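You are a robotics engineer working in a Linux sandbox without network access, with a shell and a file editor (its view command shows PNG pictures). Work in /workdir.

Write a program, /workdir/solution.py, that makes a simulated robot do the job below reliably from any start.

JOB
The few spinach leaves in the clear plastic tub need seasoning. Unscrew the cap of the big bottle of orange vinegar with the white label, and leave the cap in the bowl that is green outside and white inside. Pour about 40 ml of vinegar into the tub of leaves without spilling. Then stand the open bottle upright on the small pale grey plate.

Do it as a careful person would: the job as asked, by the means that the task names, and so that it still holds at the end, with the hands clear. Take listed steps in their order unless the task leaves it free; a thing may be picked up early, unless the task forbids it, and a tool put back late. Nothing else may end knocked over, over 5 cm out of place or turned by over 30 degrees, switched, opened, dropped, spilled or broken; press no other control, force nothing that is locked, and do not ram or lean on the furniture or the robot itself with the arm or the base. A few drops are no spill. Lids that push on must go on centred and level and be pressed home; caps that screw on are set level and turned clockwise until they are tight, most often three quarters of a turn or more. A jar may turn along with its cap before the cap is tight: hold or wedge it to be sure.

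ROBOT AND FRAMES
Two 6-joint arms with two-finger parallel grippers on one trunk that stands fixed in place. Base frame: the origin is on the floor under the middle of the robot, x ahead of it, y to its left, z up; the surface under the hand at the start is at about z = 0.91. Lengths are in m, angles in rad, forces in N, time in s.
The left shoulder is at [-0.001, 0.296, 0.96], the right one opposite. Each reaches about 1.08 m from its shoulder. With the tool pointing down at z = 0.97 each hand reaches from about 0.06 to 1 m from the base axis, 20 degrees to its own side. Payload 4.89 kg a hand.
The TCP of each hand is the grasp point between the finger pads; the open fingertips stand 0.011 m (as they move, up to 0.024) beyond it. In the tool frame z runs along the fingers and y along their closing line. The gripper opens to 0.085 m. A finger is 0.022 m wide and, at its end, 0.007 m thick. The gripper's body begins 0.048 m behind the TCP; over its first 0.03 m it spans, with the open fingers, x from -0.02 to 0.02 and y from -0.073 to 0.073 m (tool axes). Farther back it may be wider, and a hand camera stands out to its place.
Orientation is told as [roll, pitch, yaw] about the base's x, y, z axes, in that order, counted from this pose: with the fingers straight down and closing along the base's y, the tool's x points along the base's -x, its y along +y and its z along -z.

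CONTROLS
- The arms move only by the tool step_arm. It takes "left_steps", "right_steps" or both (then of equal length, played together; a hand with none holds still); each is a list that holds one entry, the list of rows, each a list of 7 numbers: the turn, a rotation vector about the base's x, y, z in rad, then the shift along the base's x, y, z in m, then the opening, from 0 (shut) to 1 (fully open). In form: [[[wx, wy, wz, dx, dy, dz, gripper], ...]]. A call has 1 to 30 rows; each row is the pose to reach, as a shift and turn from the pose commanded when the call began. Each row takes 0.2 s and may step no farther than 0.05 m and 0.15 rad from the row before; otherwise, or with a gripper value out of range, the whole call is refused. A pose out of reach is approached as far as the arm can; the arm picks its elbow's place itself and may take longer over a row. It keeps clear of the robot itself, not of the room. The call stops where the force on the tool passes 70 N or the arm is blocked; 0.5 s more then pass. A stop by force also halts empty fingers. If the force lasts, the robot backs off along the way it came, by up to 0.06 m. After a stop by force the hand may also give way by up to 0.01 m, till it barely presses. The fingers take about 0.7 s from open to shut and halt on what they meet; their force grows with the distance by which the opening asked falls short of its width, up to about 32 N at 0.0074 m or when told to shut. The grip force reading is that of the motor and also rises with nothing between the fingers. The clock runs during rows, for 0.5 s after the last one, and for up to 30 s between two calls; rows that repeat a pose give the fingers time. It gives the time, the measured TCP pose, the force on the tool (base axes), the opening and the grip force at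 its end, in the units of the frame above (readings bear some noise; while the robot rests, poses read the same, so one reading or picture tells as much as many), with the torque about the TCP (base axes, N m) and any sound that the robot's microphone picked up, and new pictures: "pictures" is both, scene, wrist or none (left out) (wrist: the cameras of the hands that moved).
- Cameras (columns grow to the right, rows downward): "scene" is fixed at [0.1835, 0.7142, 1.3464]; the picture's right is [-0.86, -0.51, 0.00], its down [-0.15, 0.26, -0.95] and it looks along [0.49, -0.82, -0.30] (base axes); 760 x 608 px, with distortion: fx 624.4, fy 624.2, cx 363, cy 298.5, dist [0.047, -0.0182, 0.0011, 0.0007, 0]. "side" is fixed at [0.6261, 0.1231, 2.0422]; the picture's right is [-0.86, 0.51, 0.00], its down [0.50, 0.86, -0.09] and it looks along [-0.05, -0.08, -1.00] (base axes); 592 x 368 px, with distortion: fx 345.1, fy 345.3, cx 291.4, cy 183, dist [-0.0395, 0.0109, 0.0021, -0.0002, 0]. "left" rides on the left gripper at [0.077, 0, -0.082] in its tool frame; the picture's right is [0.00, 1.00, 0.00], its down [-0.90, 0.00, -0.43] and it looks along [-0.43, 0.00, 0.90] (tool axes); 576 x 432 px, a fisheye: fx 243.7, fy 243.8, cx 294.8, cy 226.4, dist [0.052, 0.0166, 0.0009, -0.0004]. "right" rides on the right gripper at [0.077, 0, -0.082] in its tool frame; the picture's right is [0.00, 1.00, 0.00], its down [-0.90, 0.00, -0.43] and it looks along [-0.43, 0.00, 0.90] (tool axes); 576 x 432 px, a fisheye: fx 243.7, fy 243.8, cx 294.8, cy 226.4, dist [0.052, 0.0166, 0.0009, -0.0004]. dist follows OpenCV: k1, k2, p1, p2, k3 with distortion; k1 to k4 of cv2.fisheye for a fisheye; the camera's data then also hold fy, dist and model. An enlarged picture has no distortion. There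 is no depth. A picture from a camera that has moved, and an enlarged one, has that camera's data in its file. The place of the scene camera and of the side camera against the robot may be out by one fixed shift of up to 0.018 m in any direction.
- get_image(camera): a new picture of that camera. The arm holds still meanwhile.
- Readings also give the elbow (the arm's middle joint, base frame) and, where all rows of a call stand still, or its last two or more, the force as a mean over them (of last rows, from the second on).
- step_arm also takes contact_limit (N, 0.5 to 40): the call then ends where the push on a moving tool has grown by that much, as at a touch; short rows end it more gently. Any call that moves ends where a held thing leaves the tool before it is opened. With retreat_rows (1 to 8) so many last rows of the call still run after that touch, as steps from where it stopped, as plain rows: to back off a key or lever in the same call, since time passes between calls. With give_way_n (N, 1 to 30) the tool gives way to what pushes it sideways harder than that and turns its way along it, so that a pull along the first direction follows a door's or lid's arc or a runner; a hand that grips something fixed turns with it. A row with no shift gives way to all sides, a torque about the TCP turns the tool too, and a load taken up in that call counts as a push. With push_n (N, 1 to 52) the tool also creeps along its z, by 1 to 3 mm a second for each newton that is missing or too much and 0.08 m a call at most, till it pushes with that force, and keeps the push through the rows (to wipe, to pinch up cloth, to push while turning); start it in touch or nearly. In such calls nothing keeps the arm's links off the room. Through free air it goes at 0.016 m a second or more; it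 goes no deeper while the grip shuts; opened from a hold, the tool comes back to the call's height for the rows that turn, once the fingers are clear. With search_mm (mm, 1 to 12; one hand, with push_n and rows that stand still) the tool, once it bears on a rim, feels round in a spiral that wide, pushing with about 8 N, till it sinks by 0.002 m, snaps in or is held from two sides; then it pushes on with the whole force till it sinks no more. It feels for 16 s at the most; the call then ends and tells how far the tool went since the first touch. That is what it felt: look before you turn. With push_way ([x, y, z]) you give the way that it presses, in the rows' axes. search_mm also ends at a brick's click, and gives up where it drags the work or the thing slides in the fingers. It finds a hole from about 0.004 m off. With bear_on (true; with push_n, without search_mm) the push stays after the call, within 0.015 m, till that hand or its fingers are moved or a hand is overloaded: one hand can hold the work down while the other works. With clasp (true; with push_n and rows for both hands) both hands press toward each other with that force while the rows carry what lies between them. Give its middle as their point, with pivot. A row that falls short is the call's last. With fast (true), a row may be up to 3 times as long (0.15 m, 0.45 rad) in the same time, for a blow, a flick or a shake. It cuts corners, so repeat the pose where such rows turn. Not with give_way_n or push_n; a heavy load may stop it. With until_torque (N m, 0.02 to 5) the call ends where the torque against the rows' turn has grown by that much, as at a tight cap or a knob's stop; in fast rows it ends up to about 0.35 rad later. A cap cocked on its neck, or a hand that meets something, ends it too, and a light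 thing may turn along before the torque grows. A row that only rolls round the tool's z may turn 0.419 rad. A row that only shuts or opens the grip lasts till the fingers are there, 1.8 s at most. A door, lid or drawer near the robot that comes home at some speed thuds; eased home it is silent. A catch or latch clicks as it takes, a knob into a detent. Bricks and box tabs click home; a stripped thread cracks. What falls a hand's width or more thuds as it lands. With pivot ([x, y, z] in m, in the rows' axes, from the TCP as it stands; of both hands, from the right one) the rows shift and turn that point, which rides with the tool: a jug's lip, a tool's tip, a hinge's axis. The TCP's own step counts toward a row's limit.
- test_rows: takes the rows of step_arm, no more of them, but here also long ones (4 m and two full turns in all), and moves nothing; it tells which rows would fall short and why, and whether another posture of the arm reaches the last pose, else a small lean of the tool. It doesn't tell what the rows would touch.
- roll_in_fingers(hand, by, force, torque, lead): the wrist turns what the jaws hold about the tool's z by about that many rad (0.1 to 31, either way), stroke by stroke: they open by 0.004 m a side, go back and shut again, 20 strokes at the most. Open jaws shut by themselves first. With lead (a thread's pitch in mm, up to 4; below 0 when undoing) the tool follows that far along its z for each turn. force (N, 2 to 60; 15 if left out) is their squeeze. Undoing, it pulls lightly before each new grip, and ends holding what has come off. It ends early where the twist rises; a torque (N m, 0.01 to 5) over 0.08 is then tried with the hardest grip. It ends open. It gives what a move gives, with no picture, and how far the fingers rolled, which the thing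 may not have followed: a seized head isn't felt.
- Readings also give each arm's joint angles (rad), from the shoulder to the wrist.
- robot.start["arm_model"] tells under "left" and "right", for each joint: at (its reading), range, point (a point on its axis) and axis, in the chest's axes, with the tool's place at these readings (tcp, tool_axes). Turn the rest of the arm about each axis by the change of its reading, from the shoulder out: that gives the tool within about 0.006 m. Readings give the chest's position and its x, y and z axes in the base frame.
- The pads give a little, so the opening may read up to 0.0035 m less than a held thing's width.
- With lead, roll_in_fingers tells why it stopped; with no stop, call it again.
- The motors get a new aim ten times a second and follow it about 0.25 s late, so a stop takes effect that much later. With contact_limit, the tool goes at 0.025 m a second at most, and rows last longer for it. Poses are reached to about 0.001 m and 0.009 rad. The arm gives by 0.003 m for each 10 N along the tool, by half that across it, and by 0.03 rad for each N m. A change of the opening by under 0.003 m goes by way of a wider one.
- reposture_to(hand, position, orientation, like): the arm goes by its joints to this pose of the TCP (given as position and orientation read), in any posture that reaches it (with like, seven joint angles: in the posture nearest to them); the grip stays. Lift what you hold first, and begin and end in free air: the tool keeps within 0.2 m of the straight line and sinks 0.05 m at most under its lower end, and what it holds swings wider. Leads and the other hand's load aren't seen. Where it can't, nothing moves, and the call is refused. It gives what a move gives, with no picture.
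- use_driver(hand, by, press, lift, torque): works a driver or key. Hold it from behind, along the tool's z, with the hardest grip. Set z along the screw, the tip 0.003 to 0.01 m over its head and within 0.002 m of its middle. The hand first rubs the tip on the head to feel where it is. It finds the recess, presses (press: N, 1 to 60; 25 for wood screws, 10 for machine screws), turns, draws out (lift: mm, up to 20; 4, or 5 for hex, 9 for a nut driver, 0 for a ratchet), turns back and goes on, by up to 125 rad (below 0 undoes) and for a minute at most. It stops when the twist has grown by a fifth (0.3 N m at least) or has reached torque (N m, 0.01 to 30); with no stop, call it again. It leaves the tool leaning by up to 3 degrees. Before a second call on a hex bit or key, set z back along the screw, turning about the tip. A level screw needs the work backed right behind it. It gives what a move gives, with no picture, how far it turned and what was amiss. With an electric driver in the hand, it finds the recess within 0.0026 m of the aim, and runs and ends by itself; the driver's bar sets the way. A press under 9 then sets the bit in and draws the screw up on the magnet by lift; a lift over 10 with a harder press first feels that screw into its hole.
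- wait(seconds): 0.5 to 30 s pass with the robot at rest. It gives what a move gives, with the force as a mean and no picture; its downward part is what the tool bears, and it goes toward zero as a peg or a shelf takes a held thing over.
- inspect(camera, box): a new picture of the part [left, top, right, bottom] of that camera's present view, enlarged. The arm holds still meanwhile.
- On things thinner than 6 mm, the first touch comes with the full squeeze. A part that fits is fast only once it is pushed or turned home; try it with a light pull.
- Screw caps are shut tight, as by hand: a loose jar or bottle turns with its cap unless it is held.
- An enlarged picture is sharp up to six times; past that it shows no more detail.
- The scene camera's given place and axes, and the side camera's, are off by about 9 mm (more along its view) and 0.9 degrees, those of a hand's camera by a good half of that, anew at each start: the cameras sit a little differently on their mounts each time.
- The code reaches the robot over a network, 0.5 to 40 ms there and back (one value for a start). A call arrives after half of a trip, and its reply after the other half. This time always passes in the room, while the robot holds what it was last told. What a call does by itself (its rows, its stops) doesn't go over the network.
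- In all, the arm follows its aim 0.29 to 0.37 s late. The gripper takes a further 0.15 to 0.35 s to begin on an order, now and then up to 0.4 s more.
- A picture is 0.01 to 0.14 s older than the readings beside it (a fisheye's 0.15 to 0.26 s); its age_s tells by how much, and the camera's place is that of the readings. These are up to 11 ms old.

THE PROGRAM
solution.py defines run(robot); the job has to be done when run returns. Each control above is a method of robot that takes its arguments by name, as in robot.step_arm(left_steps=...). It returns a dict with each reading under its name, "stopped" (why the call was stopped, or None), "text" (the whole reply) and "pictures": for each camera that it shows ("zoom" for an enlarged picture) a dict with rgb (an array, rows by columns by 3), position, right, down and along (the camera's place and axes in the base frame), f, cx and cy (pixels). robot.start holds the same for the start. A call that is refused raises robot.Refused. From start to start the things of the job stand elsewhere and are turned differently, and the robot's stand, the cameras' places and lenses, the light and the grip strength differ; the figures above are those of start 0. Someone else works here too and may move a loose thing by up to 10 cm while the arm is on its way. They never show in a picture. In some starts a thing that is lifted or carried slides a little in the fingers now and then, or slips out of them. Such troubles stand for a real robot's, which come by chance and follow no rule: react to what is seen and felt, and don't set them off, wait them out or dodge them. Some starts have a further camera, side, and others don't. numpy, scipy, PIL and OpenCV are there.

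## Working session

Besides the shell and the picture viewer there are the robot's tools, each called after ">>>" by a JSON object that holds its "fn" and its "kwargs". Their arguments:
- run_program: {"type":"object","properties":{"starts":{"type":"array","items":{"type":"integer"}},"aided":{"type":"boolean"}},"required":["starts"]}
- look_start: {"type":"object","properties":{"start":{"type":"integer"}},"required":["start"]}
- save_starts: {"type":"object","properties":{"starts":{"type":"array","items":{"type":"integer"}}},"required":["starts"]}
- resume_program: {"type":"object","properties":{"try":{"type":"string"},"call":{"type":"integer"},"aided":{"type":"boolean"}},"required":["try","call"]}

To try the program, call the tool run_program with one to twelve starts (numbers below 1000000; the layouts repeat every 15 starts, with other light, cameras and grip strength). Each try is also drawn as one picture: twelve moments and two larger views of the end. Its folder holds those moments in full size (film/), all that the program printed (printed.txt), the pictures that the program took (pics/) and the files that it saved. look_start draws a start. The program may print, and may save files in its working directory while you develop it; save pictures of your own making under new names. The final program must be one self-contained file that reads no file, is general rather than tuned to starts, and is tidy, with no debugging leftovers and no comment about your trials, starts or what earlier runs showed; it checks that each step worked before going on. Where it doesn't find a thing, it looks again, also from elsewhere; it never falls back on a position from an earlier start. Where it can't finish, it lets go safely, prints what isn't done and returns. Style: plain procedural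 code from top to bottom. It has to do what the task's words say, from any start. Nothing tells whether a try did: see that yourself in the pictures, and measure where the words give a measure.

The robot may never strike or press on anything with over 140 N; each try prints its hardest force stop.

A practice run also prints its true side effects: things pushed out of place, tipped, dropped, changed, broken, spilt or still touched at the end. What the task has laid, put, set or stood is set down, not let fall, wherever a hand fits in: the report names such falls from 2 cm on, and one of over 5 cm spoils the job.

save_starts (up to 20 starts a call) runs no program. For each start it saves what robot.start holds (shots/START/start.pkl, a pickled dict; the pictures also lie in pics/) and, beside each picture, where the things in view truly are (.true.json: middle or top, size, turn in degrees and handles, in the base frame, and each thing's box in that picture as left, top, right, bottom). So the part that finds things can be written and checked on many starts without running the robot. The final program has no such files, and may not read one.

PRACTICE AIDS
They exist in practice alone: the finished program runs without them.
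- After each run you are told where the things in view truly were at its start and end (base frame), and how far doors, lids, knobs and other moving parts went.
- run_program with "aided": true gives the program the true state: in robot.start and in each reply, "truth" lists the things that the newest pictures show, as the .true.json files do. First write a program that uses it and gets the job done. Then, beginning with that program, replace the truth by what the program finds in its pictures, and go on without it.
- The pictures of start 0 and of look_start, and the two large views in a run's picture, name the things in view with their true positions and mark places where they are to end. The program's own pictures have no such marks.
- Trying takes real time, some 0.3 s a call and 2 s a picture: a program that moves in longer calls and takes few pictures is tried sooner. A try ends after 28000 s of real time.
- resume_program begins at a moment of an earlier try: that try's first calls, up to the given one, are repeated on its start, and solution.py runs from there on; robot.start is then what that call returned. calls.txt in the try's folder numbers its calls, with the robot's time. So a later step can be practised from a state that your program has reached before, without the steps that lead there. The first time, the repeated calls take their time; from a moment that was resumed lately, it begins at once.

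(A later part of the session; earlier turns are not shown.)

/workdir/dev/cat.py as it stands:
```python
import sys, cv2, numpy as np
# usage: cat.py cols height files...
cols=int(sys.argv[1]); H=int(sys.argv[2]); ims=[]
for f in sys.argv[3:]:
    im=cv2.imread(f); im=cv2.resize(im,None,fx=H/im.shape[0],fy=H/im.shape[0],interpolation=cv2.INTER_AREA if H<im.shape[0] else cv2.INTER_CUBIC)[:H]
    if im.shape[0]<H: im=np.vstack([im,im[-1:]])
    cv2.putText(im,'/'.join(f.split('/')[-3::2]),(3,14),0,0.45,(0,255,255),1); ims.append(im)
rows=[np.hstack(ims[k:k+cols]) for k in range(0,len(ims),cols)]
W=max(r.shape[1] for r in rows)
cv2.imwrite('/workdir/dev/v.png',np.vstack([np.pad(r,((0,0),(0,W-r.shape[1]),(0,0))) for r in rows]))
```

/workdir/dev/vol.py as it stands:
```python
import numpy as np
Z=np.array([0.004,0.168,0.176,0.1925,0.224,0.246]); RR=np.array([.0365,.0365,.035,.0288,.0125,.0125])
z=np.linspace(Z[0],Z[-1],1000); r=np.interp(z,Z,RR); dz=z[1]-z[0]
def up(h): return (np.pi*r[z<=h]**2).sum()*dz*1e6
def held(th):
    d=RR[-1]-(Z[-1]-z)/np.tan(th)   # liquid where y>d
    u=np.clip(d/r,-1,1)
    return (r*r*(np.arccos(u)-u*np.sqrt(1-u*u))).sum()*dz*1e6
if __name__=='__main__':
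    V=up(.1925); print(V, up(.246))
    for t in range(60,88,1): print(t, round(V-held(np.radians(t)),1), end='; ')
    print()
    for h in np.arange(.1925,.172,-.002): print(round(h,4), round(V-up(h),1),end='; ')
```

View /workdir/dev/v.png

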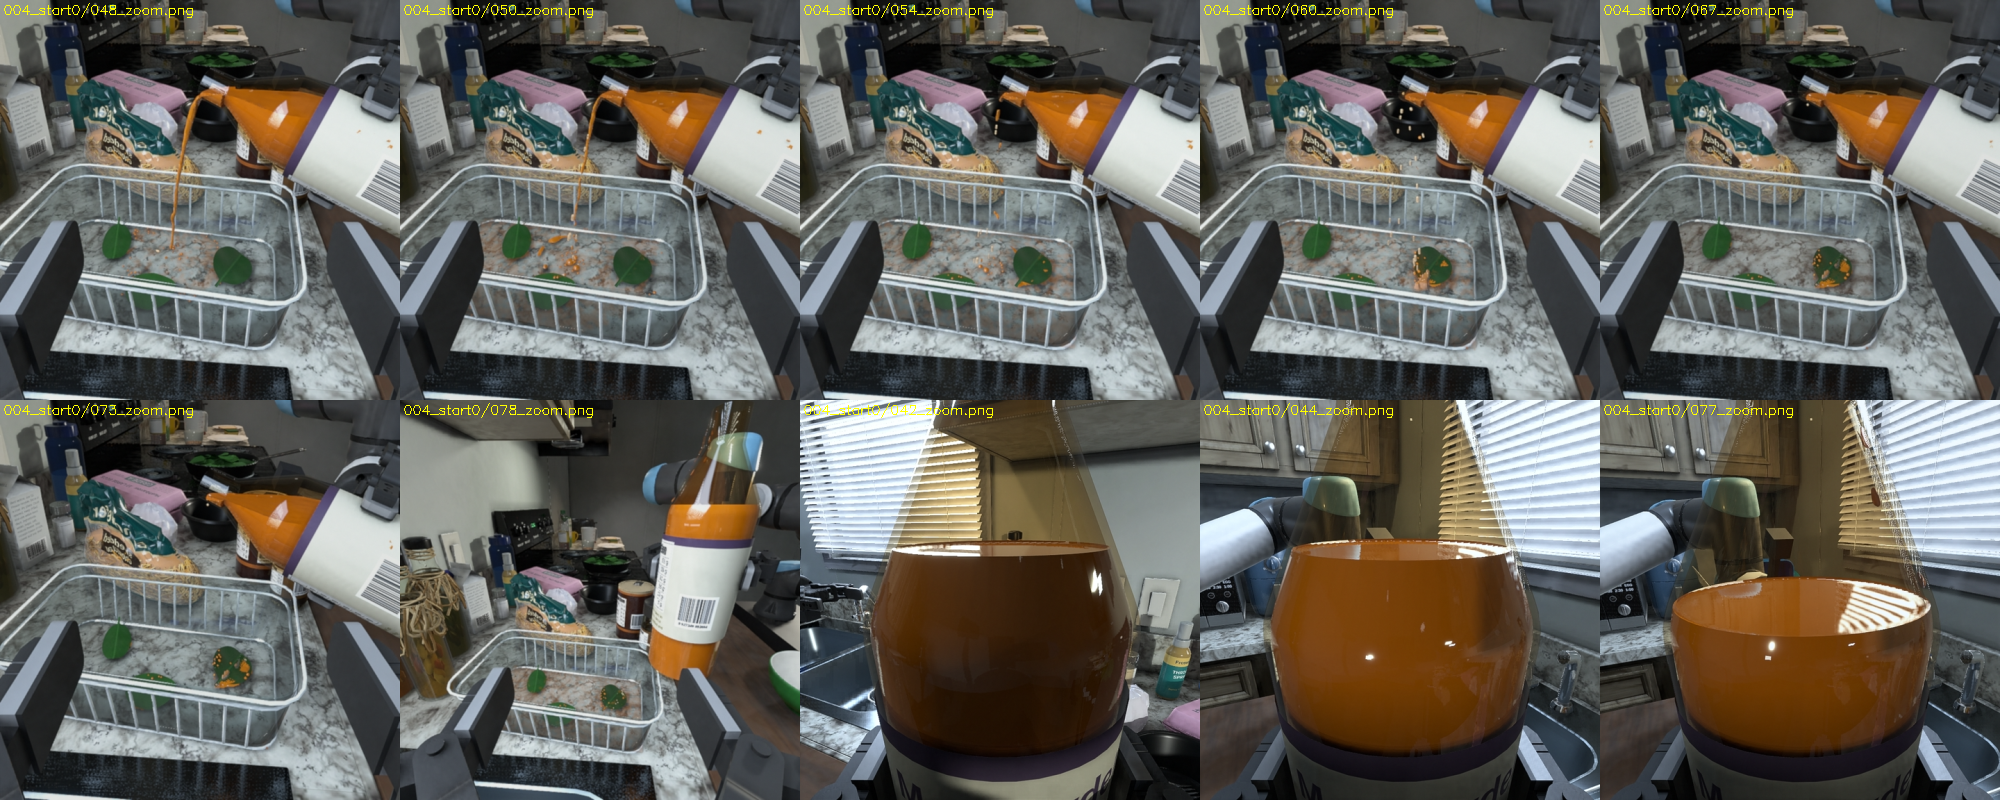

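```bash
cd /workdir
cat > dev/e4.py <<'E'
import pickle
import numpy as np
from scipy.spatial.transform import Rotation as Rot

R0 = np.diag([-1.0, 1.0, -1.0])
UP = np.array([0, 0, 1.0])
now = {}
GRIP = {'left': 1.0, 'right': 1.0}
N = [0]
T = {}

def note(r, name=None):
    now.update(r)
    for t in r.get('truth', []):
        if t['name'] in ('cider vinegar bottle', 'cereal bowl', 'clear salad tub', 'side plate', 'lid') and r.get('pictures'):
            if t['name'] in T and t['name'] != 'lid' and not (t['name'] == 'cider vinegar bottle' and GRIP['right'] == 0) and np.linalg.norm(np.subtract(t['centre'], T[t['name']]['centre'])) > 0.004:
                print('MOVED', name, r['clock'], t['name'], T[t['name']]['centre'], t['centre'], t['yaw'], t['tilt'])
            T[t['name']] = t
    if name:
        N[0] += 1
        pickle.dump(r, open(f'{N[0]:03d}_{name}.pkl', 'wb'))
    return r

def at(n):
    return np.array(T[n]['centre'][:2])

def pose(h):
    return np.array(now[h + '_position'], float), Rot.from_euler('xyz', now[h + '_orientation']).as_matrix() @ R0

def turn(axis, deg):
    return Rot.from_euler(axis, deg, degrees=True).as_matrix()

def down(yaw=0, pitch=0, roll=0):
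    return turn('xyz', [roll, pitch, yaw]) @ R0

def level(yaw, tilt=0):
    return down(yaw + 180, 90) @ turn('z', tilt)

def move(robot, name=None, v=0.045, w=0.14, hold=0, opts={}, **goals):
    plan = {}
    for h, g in goals.items():
        p0, Ra = pose(h)
        plan[h] = (np.zeros(3), np.zeros(3)) if g is None else (Rot.from_matrix(g[1] @ Ra.T).as_rotvec(), np.array(g[0]) - p0)
    n = max(1, int(np.ceil(max(max(np.linalg.norm(a) / w, np.linalg.norm(b) / v) for a, b in plan.values()))))
    if name: hold = max(hold, 2)
    fr = [k / n for k in range(1, n + 1)] + [1.0] * hold
    done = 0
    for i in range(0, len(fr), 30):
        args = {h + '_steps': [[[*map(float, np.r_[a, b] * (f - done)), GRIP[h]] for f in fr[i:i + 30]]] for h, (a, b) in plan.items()}
        last = i + 30 >= len(fr)
        r = note(robot.step_arm(**args, pictures='wrist' if name and last else 'none', **opts), name if last else None)
        done = fr[i:i + 30][-1]
        if r['stopped']:
            print('STOPPED', name, r['stopped'][:120]); break
    for h, g in goals.items():
        if g is not None and not r['stopped'] and np.linalg.norm(pose(h)[0] - g[0]) > 0.004: print('SHORT', name, h, pose(h)[0], g[0], r[h + '_joint angles'])
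    snd = [l for l in r['text'].split('\n') if 'sound' in l or 'heard' in l]
    if snd: print('SOUND', name, snd)
    return r

def brief(h, tag=''):
    r = now
    print(tag, 't', r['clock'], r[h + '_position'], r[h + '_orientation'], 'F', r[h + '_ft_force'], 'T', r[h + '_ft_torque'], 'w', r[h + '_width'], r[h + '_grip_force'], 'q', r[h + '_joint angles'])

def pick_yaw(xy, back):
    best = None
    for yaw in range(-60, 91, 2):
        u = np.array([np.cos(np.radians(yaw)), np.sin(np.radians(yaw))]); cost = 0
        for b in (0, back):
            d = xy - (0.242 + b) * u - [0.06, -0.42]; r = np.linalg.norm(d)
            rel = yaw - np.degrees(np.arctan2(d[1], d[0]) - np.arcsin(min(1, 0.134 / r)))
            cost += (rel / 60) ** 4 + (max(0, 0.33 - r) / 0.08) ** 2 + (rel / 200) ** 2
        if best is None or cost < best[0]: best = (cost, yaw)
    return best[1]

def run(robot):
    note({**robot.start}, 'start')
    move(robot, 's1', left=([0.45, 0.28, 1.30], down(55, 0, 0)), right=([0.45, -0.22, 1.30], down(55, 0, 0)))
    move(robot, 's2', left=([0.55, 0.32, 1.28], down(0, -28, 0)), right=([0.55, -0.15, 1.30], down(0, -28, 0)))
    move(robot, 's3', left=([0.60, 0.20, 1.28], down(-55, 0, 0)), right=([0.55, -0.30, 1.28], down(-55, 0, 0)))
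    move(robot, 's4', left=([0.55, 0.30, 1.30], down(0, 20, -25)), right=([0.52, -0.25, 1.30], down(0, 20, 25)))
    tub = at('clear salad tub')
    move(robot, 'tub1', left=([tub[0] - 0.15, tub[1] + 0.05, 1.24], down(0, -25, 0)), right=([0.42, -0.28, 1.30], down()))
    B = at('cider vinegar bottle')
    yaw = pick_yaw(B, 0.11); R = level(yaw); print('yaw', yaw)
    r = note(robot.reposture_to(hand='right', position=[*map(float, B - 0.16 * R[:2, 2]), 1.27], orientation=[0.0, np.pi / 2, float(np.radians(yaw - 180))], like=[0.5, 0.0, 0, 2.2, 0.68, -1.6, 0])); brief('right', 'rep')
    move(robot, 'top', left=(np.r_[B + [0.077, 0], 1.25], down()))
    B = at('cider vinegar bottle')
    move(robot, 'pre', right=(np.r_[B, 1.03] - 0.11 * R[:, 2], R), left=(np.r_[B + [0.077, 0], 1.25], down())); brief('right', 'pre')
    for k in range(3):
        B = at('cider vinegar bottle')
        move(robot, 'near', right=(np.r_[B, 1.03] - 0.07 * R[:, 2], R))
        if np.linalg.norm(B - at('cider vinegar bottle')) > 0.002: continue
        move(robot, 'at', v=0.02, right=(np.r_[B, 1.03], R))
        if np.linalg.norm(B - at('cider vinegar bottle')) < 0.003: break
        move(robot, right=(np.r_[B, 1.03] - 0.11 * R[:, 2], R))
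    GRIP['right'] = 0.0
    move(robot, 'shut', right=None, left=(np.r_[B, 1.22], down())); brief('right', 'shut')
    note(robot.inspect(camera='right', box=[175, 90, 415, 350]), 'lv0')
    GRIP['left'] = 0.65
    move(robot, 'cap', v=0.02, left=(np.r_[B, 1.165], down()))
    GRIP['left'] = 0.0
    move(robot, left=None); brief('left', 'capshut')
    r = note(robot.roll_in_fingers(hand='left', by=-12, force=30, torque=2.0, lead=-3)); print(r['text'].split('\n')[-3:], r['stopped']); brief('left', 'off')
    p, RL = pose('left')
    move(robot, 'caplift', v=0.02, left=(p + 0.045 * UP, RL)); brief('left', 'lift')
    bowl = at('cereal bowl')
    move(robot, 'overbowl', left=(np.r_[bowl, 1.2], down())); brief('left', 'overbowl')
    move(robot, 'overbowl2', left=(np.r_[at('cereal bowl'), 1.04], down())); brief('left', 'overbowl2')
    bowl = at('cereal bowl')
    move(robot, left=(np.r_[bowl, 0.96], down()))
    move(robot, left=(np.r_[bowl, 0.93], down()), v=0.005, opts=dict(contact_limit=4)); brief('left', 'touch')
    GRIP['left'] = 0.6
    move(robot, left=None)
    move(robot, 'capin', left=(np.r_[bowl, 1.08], down())); print(T['lid'])
    GRIP['left'] = 1.0
    tub = at('clear salad tub')
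    move(robot, 'watch', left=([tub[0] - 0.13, tub[1] + 0.26, 1.25], down(-55, -25))); brief('left', 'watch')
    p, R = pose('right')
    move(robot, 'lifted', v=0.025, right=(p + 0.15 * UP, level(yaw))); brief('right', 'lifted')
    tub = at('clear salad tub')
    P = np.r_[tub + [-0.05, 0] - (level(65, 74) @ [0.126, 0.015, 0])[:2], 1.17]
    move(robot, 'over', v=0.03, w=0.1, right=(P, level(65)), left=None); brief('right', 'over')
    note(robot.inspect(camera='right', box=[175, 90, 415, 350]), 'lv1')
    move(robot, v=0.03, w=0.1, right=(P - 0.02 * UP, level(65, 30)))
    move(robot, 'tilt', v=0.03, w=0.1, right=(P - 0.055 * UP, level(65, 55)), left=None); brief('right', 'tilt')
    move(robot, v=0.03, w=0.1, right=(P - 0.02 * UP, level(65, 30)))
    move(robot, v=0.03, w=0.1, right=(P, level(65)))
    pl = at('side plate'); yaw = pick_yaw(pl, 0.07); print('yaw', yaw); R = level(yaw)
    move(robot, 'plate1', v=0.03, w=0.1, right=(np.r_[pl - 0.16 * R[:2, 1], 1.18], R)); brief('right', 'plate1')
    pl = at('side plate')
    move(robot, 'plate2', v=0.03, w=0.1, right=(np.r_[pl, 1.075], R), left=([0.45, 0.15, 1.33], down(-60, -20))); brief('right', 'plate2')
    pl = at('side plate')
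    move(robot, v=0.03, right=(np.r_[pl, 1.06], R))
    move(robot, v=0.004, right=(np.r_[pl, 1.02], R), opts=dict(contact_limit=8)); brief('right', 'touch')
    print(T['cider vinegar bottle'])
    GRIP['right'] = 1.0
    move(robot, right=None, hold=2)
    p, R = pose('right')
    move(robot, 'end', v=0.02, right=(p - 0.09 * R[:, 2], R), left=None); brief('right', 'end')
E
cp dev/e4.py solution.py
```

```text
(no output)
```

>>> {"fn": "run_program", "kwargs": {"starts": [6,1,14], "aided": true}}

```text
start 6: the program ran to its end; ended at 100 s after 36 calls; force stops 0; side effects: none; picture: runs/005_start6/film.png
truly, at the start (base frame, m): cider vinegar bottle middle [0.448, -0.085, 1.033], turned -66.0 degrees; cereal bowl middle [0.469, 0.168, 0.944], turned -68.0 degrees; clear salad tub middle [0.817, 0.19, 0.952], turned 5.0 degrees; side plate middle [0.49, -0.367, 0.92], turned 101.0 degrees; lid middle [0.448, -0.085, 1.152], turned -66.0 degrees; seasoning jar flip lid middle [0.693, 0.037, 1.04], turned to -0.0 degrees (shut 0.0, open 150.0); salt canister spout middle [0.722, -0.064, 1.047], turned to -0.0 degrees (shut 0.0, open 60.0); seasoning jar middle [0.693, 0.038, 0.973], turned -20.0 degrees
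truly, at the end (base frame, m): cider vinegar bottle middle [0.491, -0.368, 1.039], turned -105.0 degrees; cereal bowl middle [0.469, 0.168, 0.944], turned -68.0 degrees; clear salad tub middle [0.817, 0.19, 0.952], turned 5.0 degrees; side plate middle [0.49, -0.367, 0.92], turned 101.0 degrees; seasoning jar flip lid middle [0.693, 0.037, 1.04], turned to -0.0 degrees (shut 0.0, open 150.0); salt canister spout middle [0.722, -0.064, 1.047], turned to -0.0 degrees (shut 0.0, open 60.0); table fork middle [0.782, -0.182, 0.956], turned -50.0 degrees; lid middle [0.468, 0.167, 0.925], turned 110.0 degrees; black plastic bowl middle [0.807, -0.212, 0.939], turned -90.0 degrees; salt canister middle [0.73, -0.045, 0.979], turned -24.0 degrees; spinach leaf middle [0.743, -0.58, 0.977], turned -42.0 degrees; spinach leaf middle [0.767, -0.559, 0.973], turned 107.0 degrees; spinach leaf middle [0.739, -0.59, 0.971], turned -47.0 degrees; spinach leaf middle [0.722, -0.617, 0.979], turned 10.0 degrees; spinach leaf middle [0.768, -0.565, 0.975], turned 104.0 degrees; spinach leaf middle [0.758, -0.574, 0.969], turned -26.0 degrees
truly, parts that move: seasoning jar flip lid turns from 0 (shut) to 150 (open) degrees: -0 at the start, -0 to -0 on the way, -0 at the end; salt canister spout turns from 0 (shut) to 60 (open) degrees: -0 at the start, -0 to -0 on the way, -0 at the end
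567, 2.62]
overbowl t 60.4 [0.4701, 0.1671, 1.2007] [-0.004, 0.0, 0.001] F [0.1, -0.2, 0.2] T [0.02, 0.0, 0.0] w 0.0344 37.6 q [0.269, -0.059, 0.0, 1.482, 1.422, 1.567, 0.271]
overbowl2 t 62.3 [0.4699, 0.1699, 1.0393] [0.005, -0.002, 0.001] F [-0.4, -0.3, 1.6] T [-0.02, -0.03, 0.02] w 0.0344 36.8 q [0.269, -0.038, 0.0, 1.876, 1.838, 1.576, 0.271]
STOPPED None stopped in row 6 (left hand): the force on the tool changed by as much as was asked; the commanded pose now lies on the 
touch t 65.1 [0.4686, 0.1678, 0.9412] [0.005, 0.0, -0.007] F [-0.4, -0.1, 0.9] T [0.0, 0.02, -0.01] w 0.0344 37.1 q [0.272, 0.059, 0.0, 2.049, 2.108, 1.576, 0.267]
{'name': 'lid', 'centre': [0.468, 0.167, 0.925], 'size': [0.035, 0.034, 0.015], 'yaw': 110.0, 'tilt': 0, 'foot_top_z': [0.918, 0.933]}
watch t 71.2 [0.6866, 0.451, 1.2504] [0.005, -0.436, -0.96] F [0.3, -0.3, -0.5] T [-0.03, 0.02, 0.05] w 0.0851 0.0 q [-0.433, 0.188, 0.0, 1.168, 1.445, 1.143, -1.372]
lifted t 73.5 [0.448, -0.0852, 1.1797] [-0.016, 1.567, -3.016] F [-0.3, -0.7, -10.8] T [0.02, 0.0, 0.02] w 0.074 36.6 q [0.702, -0.169, 0.0, 1.993, 0.248, -2.131, 0.002]
over t 77.2 [0.6541, 0.2433, 1.169] [-2.915, 1.564, 1.36] F [0.8, 0.4, -11.4] T [-0.01, -0.03, 0.0] w 0.074 37.1 q [0.532, 0.649, 0.0, 1.0, 0.086, -0.97, 0.005]
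tilt t 81.1 [0.653, 0.2425, 1.1152] [-1.564, 0.613, 2.71] F [0.8, 0.6, -11.4] T [-0.11, -0.16, -0.03] w 0.074 37.1 q [0.531, 0.67, 0.0, 1.098, 0.19, -0.963, 0.955]
yaw -32
plate1 t 89.3 [0.5736, -0.2322, 1.1795] [1.016, 1.56, -2.684] F [-0.7, 0.2, -11.0] T [0.0, -0.01, 0.03] w 0.0736 36.5 q [0.49, 0.103, 0.0, 1.731, 0.251, -2.618, 0.0]
plate2 t 93.1 [0.4905, -0.3675, 1.0747] [3.133, 1.566, -0.571] F [0.2, 0.4, -11.4] T [0.0, 0.0, 0.03] w 0.0736 36.6 q [0.197, -0.187, 0.0, 2.304, 0.555, -2.33, -0.005]
STOPPED None stopped in row 8 (right hand): the force on the tool changed by as much as was asked; the commanded pose now lies on the
touch t 96.1 [0.4902, -0.3663, 1.0407] [-0.032, 1.569, 2.557] F [1.0, -0.2, -9.0] T [0.03, -0.02, -0.02] w 0.0736 37.1 q [0.195, -0.129, 0.0, 2.358, 0.656, -2.321, 0.002]
{'name': 'cider vinegar bottle', 'centre': [0.491, -0.368, 1.073], 'size': [0.078, 0.076, 0.246], 'yaw': -105.0, 'tilt': 1, 'foot_top_z': [0.949, 1.197]}
MOVED end 99.8 cider vinegar bottle [0.491, -0.368, 1.073] [0.491, -0.368, 1.039] -105.0 0
end t 99.8 [0.4143, -0.3185, 1.0412] [-0.288, 1.568, 2.292] F [-0.3, 0.1, 0.1] T [0.01, 0.01, 0.02] w 0.0852 0.0 q [0.487, -0.169, 0.0, 2.389, 0.644, -2.62, 0.005]

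start 1: the program ran to its end; ended at 99 s after 36 calls; force stops 0; side effects: none; picture: runs/005_start1/film.png
truly, at the start (base frame, m): cider vinegar bottle middle [0.545, 0.2, 1.033], turned 91.0 degrees; cereal bowl middle [0.544, 0.382, 0.944], turned 17.0 degrees; clear salad tub middle [0.867, 0.29, 0.952], turned 5.0 degrees; side plate middle [0.516, 0.004, 0.92], turned -178.0 degrees; lid middle [0.545, 0.2, 1.152], turned 91.0 degrees
truly, at the end (base frame, m): cider vinegar bottle middle [0.518, 0.005, 1.039], turned 78.0 degrees; cereal bowl middle [0.544, 0.382, 0.944], turned 17.0 degrees; clear salad tub middle [0.867, 0.29, 0.952], turned 5.0 degrees; side plate middle [0.516, 0.004, 0.92], turned -178.0 degrees; salt canister spout middle [0.772, 0.036, 1.047], turned to -0.0 degrees (shut 0.0, open 60.0); seasoning jar flip lid middle [0.743, 0.137, 1.04], turned to -0.0 degrees (shut 0.0, open 150.0); seasoning jar middle [0.743, 0.138, 0.973], turned -20.0 degrees; salt canister middle [0.78, 0.055, 0.979], turned -24.0 degrees; table fork middle [0.832, -0.082, 0.956], turned -50.0 degrees; black plastic bowl middle [0.857, -0.112, 0.939], turned -90.0 degrees; lid middle [0.545, 0.383, 0.925], turned -88.0 degrees
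truly, parts that move: seasoning jar flip lid turns from 0 (shut) to 150 (open) degrees: -0 at the start, -0 to -0 on the way, -0 at the end; salt canister spout turns from 0 (shut) to 60 (open) degrees: -0 at the start, -0 to -0 on the way, -0 at the end
06]
overbowl t 60.2 [0.5432, 0.3805, 1.2001] [0.001, 0.0, 0.005] F [-0.1, 0.0, -0.7] T [-0.01, 0.02, 0.0] w 0.0345 31.8 q [-0.197, -0.051, 0.0, 1.473, 1.422, 1.574, -0.192]
overbowl2 t 62.1 [0.543, 0.3801, 1.0386] [0.002, 0.0, -0.004] F [1.1, 0.0, -0.5] T [0.05, 0.01, -0.02] w 0.0345 31.7 q [-0.197, -0.028, 0.0, 1.868, 1.84, 1.574, -0.199]
STOPPED None stopped in row 7 (left hand): the force on the tool changed by as much as was asked; the commanded pose now lies on the 
touch t 65.1 [0.545, 0.3829, 0.9411] [-0.003, -0.002, -0.004] F [0.8, 0.4, 0.9] T [0.06, 0.01, 0.03] w 0.0345 31.9 q [-0.204, 0.072, 0.0, 2.037, 2.108, 1.567, -0.208]
{'name': 'lid', 'centre': [0.545, 0.383, 0.925], 'size': [0.035, 0.034, 0.015], 'yaw': -88.0, 'tilt': 0, 'foot_top_z': [0.918, 0.933]}
watch t 70.9 [0.7391, 0.5519, 1.2495] [0.004, -0.44, -0.959] F [-0.1, 0.2, 0.1] T [-0.02, 0.04, 0.0] w 0.0855 0.1 q [-0.541, 0.405, 0.0, 0.871, 1.311, 1.133, -1.491]
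lifted t 73.1 [0.5407, 0.2011, 1.1811] [-1.122, 1.565, 2.747] F [-0.6, -0.4, -10.9] T [0.01, -0.01, 0.03] w 0.0768 31.7 q [0.747, 0.356, 0.0, 1.41, 0.195, -1.588, 0.003]
over t 75.9 [0.7068, 0.3418, 1.1701] [2.375, 1.564, 0.375] F [-0.1, 0.3, -12.3] T [0.0, 0.01, -0.01] w 0.0768 32.2 q [0.607, 1.168, 0.0, 0.03, -0.365, -1.037, -0.002]
tilt t 80.2 [0.7034, 0.3422, 1.1147] [-1.566, 0.609, 2.711] F [-0.7, 0.3, -10.5] T [-0.1, -0.17, -0.01] w 0.0768 32.5 q [0.611, 1.033, 0.0, 0.44, -0.101, -1.044, 0.96]
yaw 28
plate1 t 87.3 [0.4411, 0.1453, 1.1802] [1.386, 1.566, -1.266] F [-0.1, 0.0, -10.8] T [0.03, 0.01, 0.01] w 0.0768 31.5 q [0.934, 0.195, 0.0, 1.623, 0.248, -2.016, -0.005]
plate2 t 91.8 [0.5155, 0.0037, 1.0755] [1.38, 1.565, -1.272] F [-0.2, 0.5, -11.2] T [-0.03, 0.03, -0.01] w 0.0768 31.8 q [0.56, 0.087, 0.0, 2.042, 0.557, -1.641, -0.005]
STOPPED None stopped in row 8 (right hand): the force on the tool changed by as much as was asked; the commanded pose now lies on the
touch t 94.9 [0.5163, 0.0043, 1.0372] [-2.107, 1.565, 1.523] F [0.4, 0.8, -8.5] T [0.04, -0.03, -0.01] w 0.0768 31.4 q [0.56, 0.15, 0.0, 2.093, 0.674, -1.642, 0.003]
{'name': 'cider vinegar bottle', 'centre': [0.517, 0.004, 1.077], 'size': [0.078, 0.076, 0.246], 'yaw': 78.0, 'tilt': 1, 'foot_top_z': [0.954, 1.201]}
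MOVED end 98.6 cider vinegar bottle [0.517, 0.004, 1.077] [0.518, 0.005, 1.039] 78.0 0
end t 98.6 [0.4354, -0.0378, 1.0371] [-2.147, 1.565, 1.483] F [0.1, 0.4, 0.5] T [-0.02, 0.03, -0.01] w 0.0853 0.0 q [0.586, -0.049, 0.0, 2.304, 0.688, -1.669, 0.003]

start 14: the program ran to its end; ended at 100 s after 36 calls; force stops 0; side effects: none; picture: runs/005_start14/film.png
truly, at the start (base frame, m): cider vinegar bottle middle [0.638, 0.019, 1.033], turned 0.0 degrees; cereal bowl middle [0.528, 0.297, 0.944], turned 0.0 degrees; clear salad tub middle [0.867, 0.24, 0.952], turned 5.0 degrees; side plate middle [0.635, -0.211, 0.92], turned 175.0 degrees; lid middle [0.638, 0.019, 1.152], turned 0.0 degrees; seasoning jar flip lid middle [0.743, 0.088, 1.04], turned to -0.0 degrees (shut 0.0, open 150.0)
truly, at the end (base frame, m): cider vinegar bottle middle [0.637, -0.211, 1.039], turned -24.0 degrees; cereal bowl middle [0.528, 0.297, 0.944], turned 0.0 degrees; clear salad tub middle [0.867, 0.24, 0.952], turned 5.0 degrees; side plate middle [0.635, -0.211, 0.92], turned 175.0 degrees; salt canister spout middle [0.772, -0.014, 1.047], turned to -0.0 degrees (shut 0.0, open 60.0); table fork middle [0.832, -0.132, 0.956], turned -50.0 degrees; salt canister middle [0.78, 0.005, 0.979], turned -24.0 degrees; black plastic bowl middle [0.857, -0.162, 0.939], turned -90.0 degrees; seasoning jar flip lid middle [0.743, 0.088, 1.04], turned to -0.0 degrees (shut 0.0, open 150.0); seasoning jar middle [0.743, 0.088, 0.973], turned -20.0 degrees; spinach leaf middle [0.817, -0.508, 0.973], turned 107.0 degrees; spinach leaf middle [0.8, -0.523, 0.964], turned 161.0 degrees; spinach leaf middle [0.793, -0.529, 0.977], turned -42.0 degrees;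 spinach leaf middle [0.818, -0.515, 0.975], turned 104.0 degrees; spinach leaf middle [0.808, -0.524, 0.969], turned -26.0 degrees; spinach leaf middle [0.789, -0.54, 0.971], turned -47.0 degrees
truly, parts that move: seasoning jar flip lid turns from 0 (shut) to 150 (open) degrees: -0 at the start, -0 to -0 on the way, -0 at the end; salt canister spout turns from 0 (shut) to 60 (open) degrees: -0 at the start, -0 to -0 on the way, -0 at the end
, 2.686]
overbowl t 60.8 [0.5289, 0.2973, 1.1997] [0.004, 0.002, 0.002] F [-1.1, -0.3, -0.4] T [-0.04, 0.01, 0.01] w 0.0339 31.6 q [-0.023, -0.051, 0.0, 1.473, 1.422, 1.574, -0.021]
overbowl2 t 62.7 [0.5272, 0.2968, 1.0415] [-0.004, -0.002, 0.002] F [-0.1, 0.7, -0.2] T [-0.01, -0.02, 0.01] w 0.0339 31.7 q [-0.024, -0.035, 0.0, 1.868, 1.834, 1.567, -0.023]
STOPPED None stopped in row 6 (left hand): the force on the tool changed by as much as was asked; the commanded pose now lies on the 
touch t 65.6 [0.528, 0.2973, 0.941] [0.0, 0.0, -0.005] F [0.5, -1.5, 1.4] T [-0.05, 0.0, 0.0] w 0.0339 31.7 q [-0.024, 0.066, 0.0, 2.042, 2.108, 1.571, -0.028]
{'name': 'lid', 'centre': [0.527, 0.297, 0.925], 'size': [0.035, 0.034, 0.015], 'yaw': 180.0, 'tilt': 0, 'foot_top_z': [0.918, 0.933]}
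watch t 71.5 [0.7364, 0.5007, 1.2491] [0.0, -0.437, -0.953] F [-0.2, 0.5, -0.2] T [-0.03, -0.03, 0.01] w 0.0847 0.0 q [-0.471, 0.353, 0.0, 0.955, 1.374, 1.14, -1.408]
lifted t 73.8 [0.6384, 0.0177, 1.1789] [-1.143, 1.569, 2.454] F [0.0, 0.5, -12.5] T [0.01, 0.04, 0.0] w 0.0761 31.4 q [0.466, 0.216, 0.0, 1.602, 0.246, -1.581, 0.002]
over t 76.9 [0.7039, 0.2941, 1.1702] [-2.056, 1.569, 2.22] F [0.1, 0.7, -12.4] T [-0.04, 0.0, 0.0] w 0.0761 31.8 q [0.557, 0.894, 0.0, 0.565, -0.11, -0.993, 0.003]
tilt t 81.1 [0.7027, 0.2935, 1.1148] [-1.567, 0.611, 2.709] F [0.0, -0.1, -10.6] T [-0.12, -0.15, 0.03] w 0.0761 31.8 q [0.555, 0.883, 0.0, 0.724, 0.033, -0.99, 0.958]
yaw 2
plate1 t 88.5 [0.6288, -0.0511, 1.1802] [1.557, 1.56, -1.554] F [-0.2, -0.6, -11.6] T [0.01, 0.02, 0.01] w 0.0761 32.4 q [0.557, 0.209, 0.0, 1.607, 0.246, -2.096, -0.01]
plate2 t 92.8 [0.6356, -0.2114, 1.0739] [-1.094, 1.564, 2.08] F [0.7, -0.3, -10.9] T [0.0, 0.0, -0.03] w 0.0761 31.3 q [0.188, 0.08, 0.0, 2.053, 0.559, -1.726, 0.007]
STOPPED None stopped in row 10 (right hand): the force on the tool changed by as much as was asked; the commanded pose now lies on th
touch t 96.1 [0.6357, -0.211, 1.0354] [-2.885, 1.566, 0.298] F [0.2, -0.6, -7.9] T [0.02, 0.05, -0.02] w 0.0761 31.6 q [0.185, 0.14, 0.0, 2.11, 0.684, -1.712, 0.0]
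{'name': 'cider vinegar bottle', 'centre': [0.636, -0.212, 1.078], 'size': [0.078, 0.076, 0.246], 'yaw': -24.0, 'tilt': 0, 'foot_top_z': [0.954, 1.201]}
MOVED end 99.9 cider vinegar bottle [0.636, -0.212, 1.078] [0.637, -0.211, 1.039] -24.0 0
end t 99.9 [0.5451, -0.2152, 1.0357] [-0.728, 1.569, 2.456] F [-0.3, 0.1, -0.3] T [0.01, 0.02, 0.0] w 0.0854 0.1 q [0.229, -0.051, 0.0, 2.309, 0.688, -1.758, 0.0]
```

```bash
cd /workdir; ls runs
```

```text
002_start0
003_start0
004_start0
005_start1
005_start14
005_start6
```

```bash
cd /workdir; for s in 6 1 14; do echo == $s; grep -E "^(yaw|shut|capshut|off|lift |MOVED|SHORT|SOUND|\[')" runs/005_start$s/printed.txt | cut -c1-190; done; ls runs/005_start6/*.pkl | xargs -n1 basename | tr '\n' ' '
cat > dev/sheet.py <<'E'
import sys, pickle, glob, cv2, numpy as np
# sheet.py cols H run:name:cam ...
cols=int(sys.argv[1]); H=int(sys.argv[2]); ims=[]; run=None
for a in sys.argv[3:]:
    if a.startswith('runs/'): run=a; continue
    name,cam=a.split(':')
    f=sorted(glob.glob(f'{run}/*_{name}.pkl'))[-1]
    im=pickle.load(open(f,'rb'))['pictures'][{'l':'left','r':'right','z':'zoom','s':'scene'}[cam]]['rgb'][:,:,::-1].copy()
    im=cv2.resize(im,(round(im.shape[1]*H/im.shape[0]),H),interpolation=cv2.INTER_AREA)
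    cv2.putText(im,run[5:]+' '+a,(3,14),0,0.45,(0,255,255),1); ims.append(im)
rows=[np.hstack(ims[k:k+cols]) for k in range(0,len(ims),cols)]
W=max(r.shape[1] for r in rows)
cv2.imwrite('/workdir/dev/v.png',np.vstack([np.pad(r,((0,0),(0,W-r.shape[1]),(0,0))) for r in rows]))
E
python3 dev/sheet.py 4 330 runs/005_start6 s1:l s2:l s3:l s4:l s1:r s2:r s3:r s4:r tub1:l top:l near:r overbowl2:l watch:l over:l plate1:r plate2:l
```

```text
== 6
yaw 8
shut t 28.8 [0.4474, -0.085, 1.03] [-1.506, 1.562, 1.766] F [-0.8, -3.0, 1.4] T [-0.01, 0.02, 0.02] w 0.074 37.0 q [0.71, 0.028, 0.0, 2.25, 0.707, -2.15, 0.009]
capshut t 32.5 [0.4482, -0.0848, 1.1656] [0.007, -0.005, -0.005] F [0.0, -0.3, -0.6] T [0.04, -0.02, 0.0] w 0.0344 37.3 q [0.707, 0.319, 0.0, 1.138, 1.457, 1.58, 0.702]
['fingers rolled: -5.061', 'strokes: 3', 'stopped: it has come off its thread and is still held'] it has come off its thread and is still held
off t 54.9 [0.448, -0.0847, 1.1743] [0.007, -0.005, 1.916] F [-0.3, 0.7, 0.4] T [-0.01, 0.0, -0.01] w 0.0344 37.3 q [0.702, 0.326, 0.0, 1.105, 1.422, 1.567, 2.618]
lift t 56.6 [0.4473, -0.0846, 1.2188] [0.007, -0.005, 1.916] F [-0.7, 0.6, 0.2] T [-0.02, 0.0, -0.01] w 0.0344 37.3 q [0.702, 0.349, 0.0, 0.956, 1.297, 1.567, 2.62]
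yaw -32
MOVED end 99.8 cider vinegar bottle [0.491, -0.368, 1.073] [0.491, -0.368, 1.039] -105.0 0
== 1
yaw 42
shut t 27.1 [0.5441, 0.2003, 1.0311] [2.668, 1.569, 0.253] F [1.7, -2.6, -0.2] T [0.11, -0.11, -0.04] w 0.0768 32.1 q [0.742, 0.489, 0.0, 1.63, 0.55, -1.587, 0.0]
capshut t 30.8 [0.5444, 0.2005, 1.1654] [0.002, -0.002, -0.002] F [1.0, 2.9, -1.3] T [-0.04, -0.02, 0.08] w 0.0345 31.8 q [0.171, 0.054, 0.0, 1.457, 1.513, 1.573, 0.169]
['fingers rolled: -5.585', 'strokes: 3', 'stopped: it has come off its thread and is still held'] it has come off its thread and is still held
off t 53.9 [0.545, 0.2006, 1.1735] [-0.002, -0.002, 2.435] F [0.6, 0.3, -0.4] T [0.02, -0.01, -0.03] w 0.0345 31.9 q [0.171, 0.058, 0.0, 1.433, 1.491, 1.573, 2.606]
lift t 55.5 [0.5449, 0.201, 1.2184] [-0.002, -0.002, 2.435] F [-0.4, -0.4, -0.5] T [0.01, 0.01, 0.0] w 0.0345 31.4 q [0.171, 0.073, 0.0, 1.3, 1.374, 1.573, 2.606]
yaw 28
MOVED end 98.6 cider vinegar bottle [0.517, 0.004, 1.077] [0.518, 0.005, 1.039] 78.0 0
== 14
yaw 26
SHORT top left [0.7135 0.0524 1.2487] [0.715 0.019 1.25 ] [0.339, 0.822, 0.0, 0.105, 0.983, 1.588, 0.339]
SHORT pre right [ 0.5016 -0.0483  1.2306] [ 0.53913265 -0.02922083  1.03      ] [0.475, -0.161, 0.0, 1.857, 0.126, -1.593, 0.003]
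SHORT pre left [0.7125 0.0509 1.2477] [0.715 0.019 1.25 ] [0.34, 0.817, 0.0, 0.117, 0.99, 1.588, 0.34]
shut t 26.7 [0.6378, 0.0187, 1.029] [-1.318, 1.569, 2.281] F [0.1, 3.7, -0.4] T [-0.04, 0.03, 0.02] w 0.0761 31.8 q [0.468, 0.367, 0.0, 1.824, 0.62, -1.581, 0.002]
capshut t 30.6 [0.6386, 0.0188, 1.1663] [-0.002, 0.0, 0.002] F [0.3, 1.0, -0.3] T [0.06, -0.03, -0.01] w 0.0339 32.0 q [0.414, 0.51, 0.0, 0.864, 1.374, 1.569, 0.415]
['fingers rolled: -5.411', 'strokes: 3', 'stopped: it has come off its thread and is still held'] it has come off its thread and is still held
off t 54.6 [0.6382, 0.0188, 1.1747] [-0.002, 0.0, 2.269] F [0.4, 0.6, 0.6] T [-0.02, 0.01, -0.02] w 0.0339 31.5 q [0.415, 0.513, 0.0, 0.834, 1.347, 1.573, 2.686]
lift t 56.3 [0.6384, 0.0187, 1.2195] [-0.002, -0.002, 2.269] F [-0.5, 0.6, -1.6] T [0.0, -0.06, -0.02] w 0.0339 31.7 q [0.415, 0.56, 0.0, 0.641, 1.201, 1.573, 2.686]
yaw 2
MOVED end 99.9 cider vinegar bottle [0.636, -0.212, 1.078] [0.637, -0.211, 1.039] -24.0 0
001_start.pkl 002_s1.pkl 003_s2.pkl 004_s3.pkl 005_s4.pkl 006_tub1.pkl 007_top.pkl 008_pre.pkl 009_near.pkl 010_at.pkl 011_shut.pkl 012_lv0.pkl 013_cap.pkl 014_caplift.pkl 015_overbowl.pkl 016_overbowl2.pkl 017_capin.pkl 018_watch.pkl 019_lifted.pkl 020_over.pkl 021_lv1.pkl 022_tilt.pkl 023_plate1.pkl 024_plate2.pkl 025_end.pkl 
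```

View /workdir/dev/v.png

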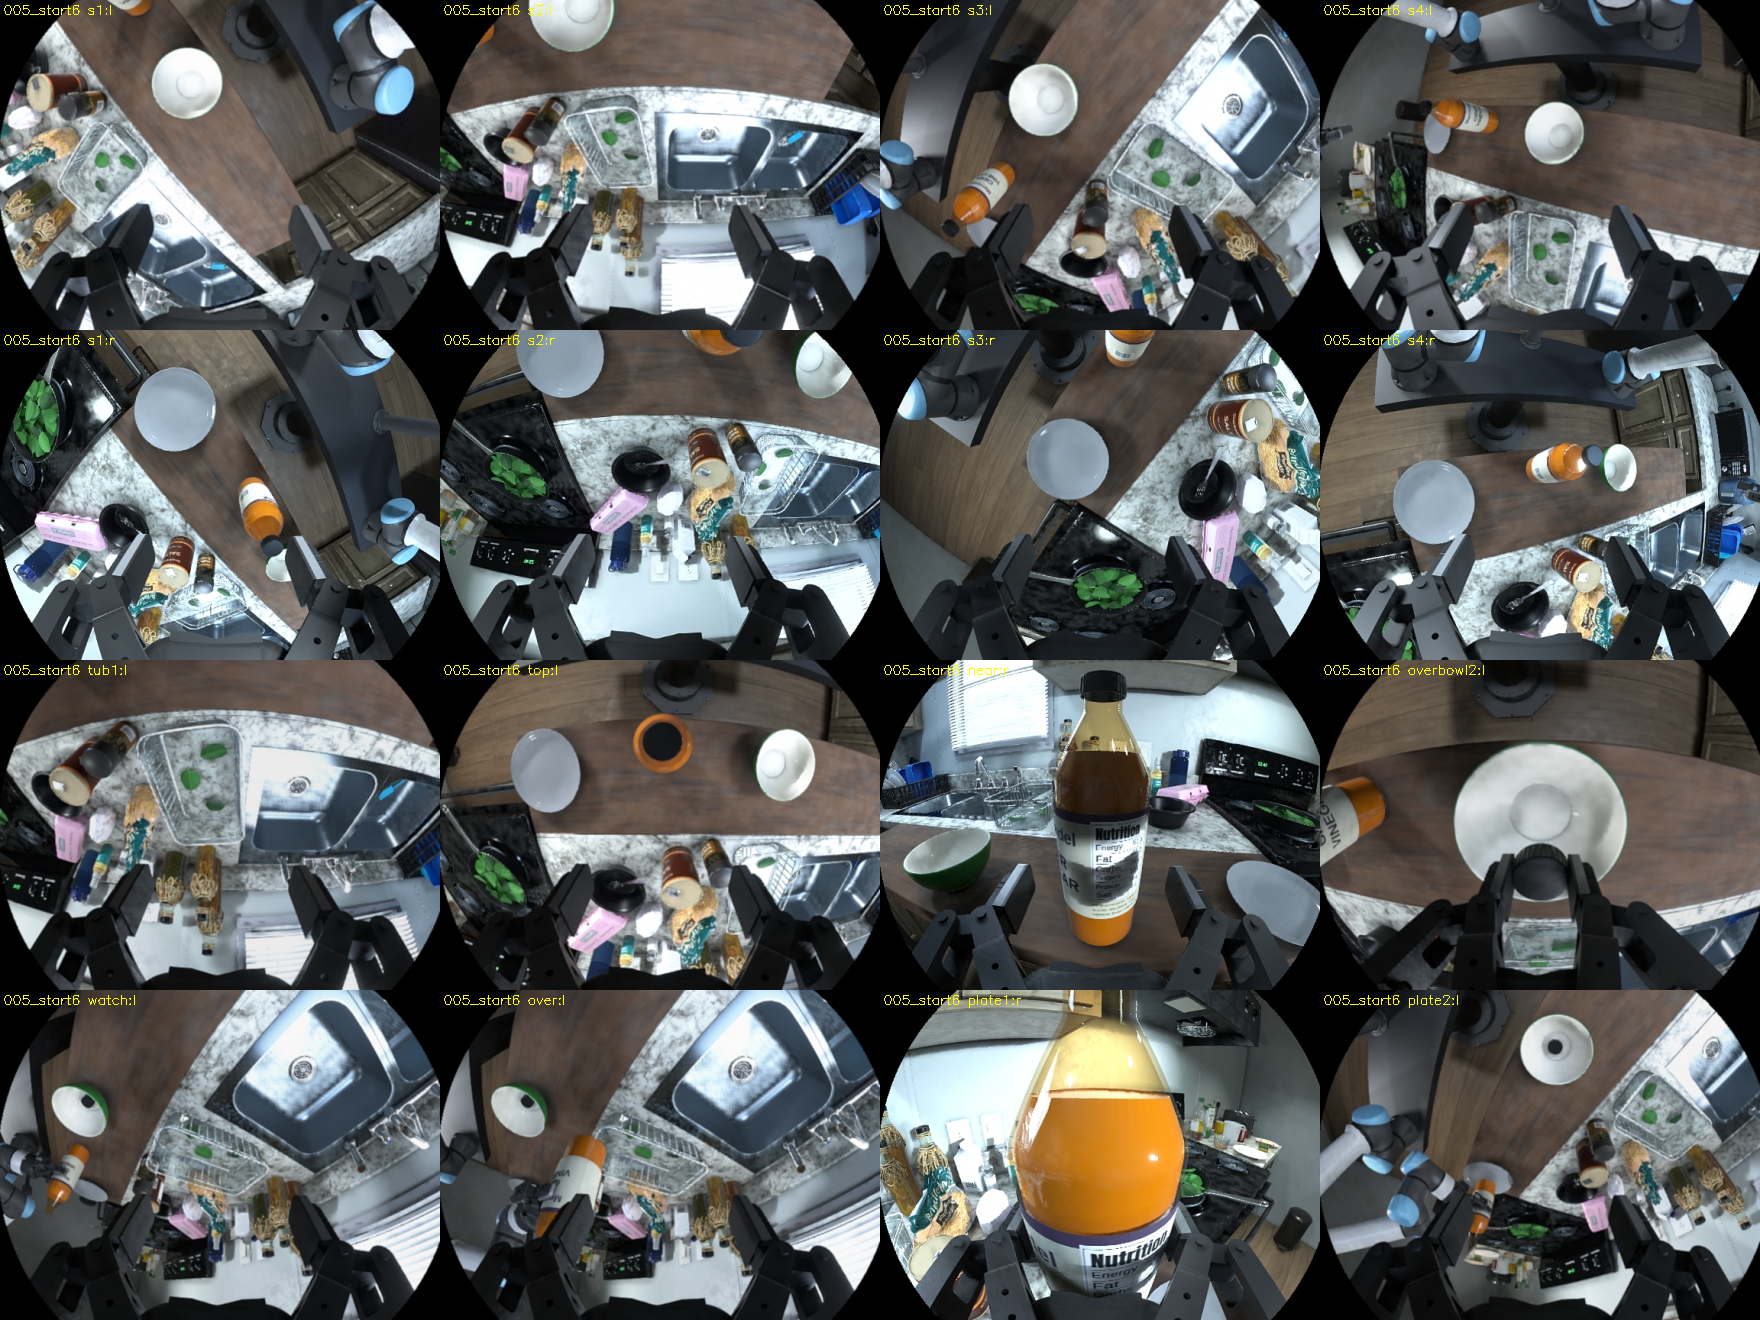

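```bash
cd /workdir; python3 - <<'E'
s=open('dev/e4.py').read()
s=s.replace("""    r = now
    print(tag, 't',""","""    r = now
    log(tag, 't',""")
s=s.replace("def note(r","def log(*a):\n    print(*a, file=open('log.txt', 'a'))\n\ndef eye_pose(target, azimuth, dist, z):\n    u = np.array([np.cos(np.radians(azimuth)), np.sin(np.radians(azimuth))])\n    R = down(azimuth - 180, 10 - np.degrees(np.arctan2(dist, z - 0.93)))\n    return np.r_[target + dist * u, z] - R @ [0.077, 0, -0.082], R\n\ndef note(r",1)
s=s.replace("print('STOPPED'","log('STOPPED'").replace("print('yaw', yaw)","log('yaw', yaw)").replace("print(T['lid'])","log(T['lid'])").replace("print(T['cider vinegar bottle'])","log(T['cider vinegar bottle'])")
s=s.replace("print(r['text'].split('\\n')[-3:], r['stopped'])","log(r['text'].split('\\n')[-3:], r['stopped'])")
s=s.replace("""    move(robot, 'top', left=(np.r_[B + [0.077, 0], 1.25], down()))
""","""    move(robot, 'top', left=eye_pose(B, 110, 0.25, 1.33))
""")
s=s.replace(", left=(np.r_[B + [0.077, 0], 1.25], down())); brief('right', 'pre')","); brief('right', 'pre')")
s=s.replace("""    move(robot, 'shut', right=None, left=(np.r_[B, 1.22], down())); brief('right', 'shut')
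""","""    move(robot, 'shut', right=None); brief('right', 'shut')
""")
s=s.replace("""    GRIP['left'] = 0.65
    move(robot, 'cap', v=0.02, left=(np.r_[B, 1.165], down()))
""","""    GRIP['left'] = 0.7
    move(robot, 'abovecap', left=(np.r_[B, 1.205], down()))
    move(robot, 'cap', v=0.02, left=(np.r_[B, 1.165], down()))
""")
s=s.replace("(p + 0.045 * UP, RL)","(p + 0.03 * UP, RL)")
s=s.replace("left=([tub[0] - 0.13, tub[1] + 0.26, 1.25], down(-55, -25))","left=eye_pose(tub, 108, 0.27, 1.27)")
s=s.replace("""    move(robot, 'plate1', v=0.03, w=0.1, right=(np.r_[pl - 0.16 * R[:2, 1], 1.18], R)); brief('right', 'plate1')
    pl = at('side plate')
    move(robot, 'plate2', v=0.03, w=0.1, right=(np.r_[pl, 1.075], R), left=([0.45, 0.15, 1.33], down(-60, -20))); brief('right', 'plate2')
    pl = at('side plate')
    move(robot, v=0.03, right=(np.r_[pl, 1.06], R))
""","""    move(robot, v=0.03, w=0.1, right=(np.r_[pl, 1.17], R))
    move(robot, 'plate1', v=0.03, right=(np.r_[pl, 1.09], R)); brief('right', 'plate1')
    move(robot, left=([0.5, 0.35, 1.3], down(-70, -20)))
    move(robot, 'plate2', left=eye_pose(pl, min(115, yaw + 115), 0.28, 1.28)); brief('left', 'plate2')
    pl = at('side plate')
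    move(robot, 'plate3', v=0.03, right=(np.r_[pl, 1.06], R), left=None)
""")
s=s.replace("""    now.update(r)
""","""    now.update(r)
    if r.get('pictures') and GRIP['right'] == 0:
        for t in r.get('truth', []):
            if t['name'] == 'cider vinegar bottle':
                p, R = pose('right'); log('  bottle in hand', name, (R.T @ (t['centre'] - p)).round(4), t['tilt'], r['right_width'])
    if r.get('pictures') and GRIP['left'] == 0:
        for t in r.get('truth', []):
            if t['name'] == 'lid':
                p, R = pose('left'); log('  lid in hand', name, (R.T @ (t['centre'] - p)).round(4), t['tilt'], r['left_width'])
""")
s=s.replace("and not (t['name'] == 'cider vinegar bottle' and GRIP['right'] == 0)","and not (t['name'] == 'cider vinegar bottle' and (GRIP['right'] == 0 or name == 'end'))")
open('dev/e4.py','w').write(s)
E
cp dev/e4.py solution.py; python3 -c "import solution"
```

```text
(no output)
```

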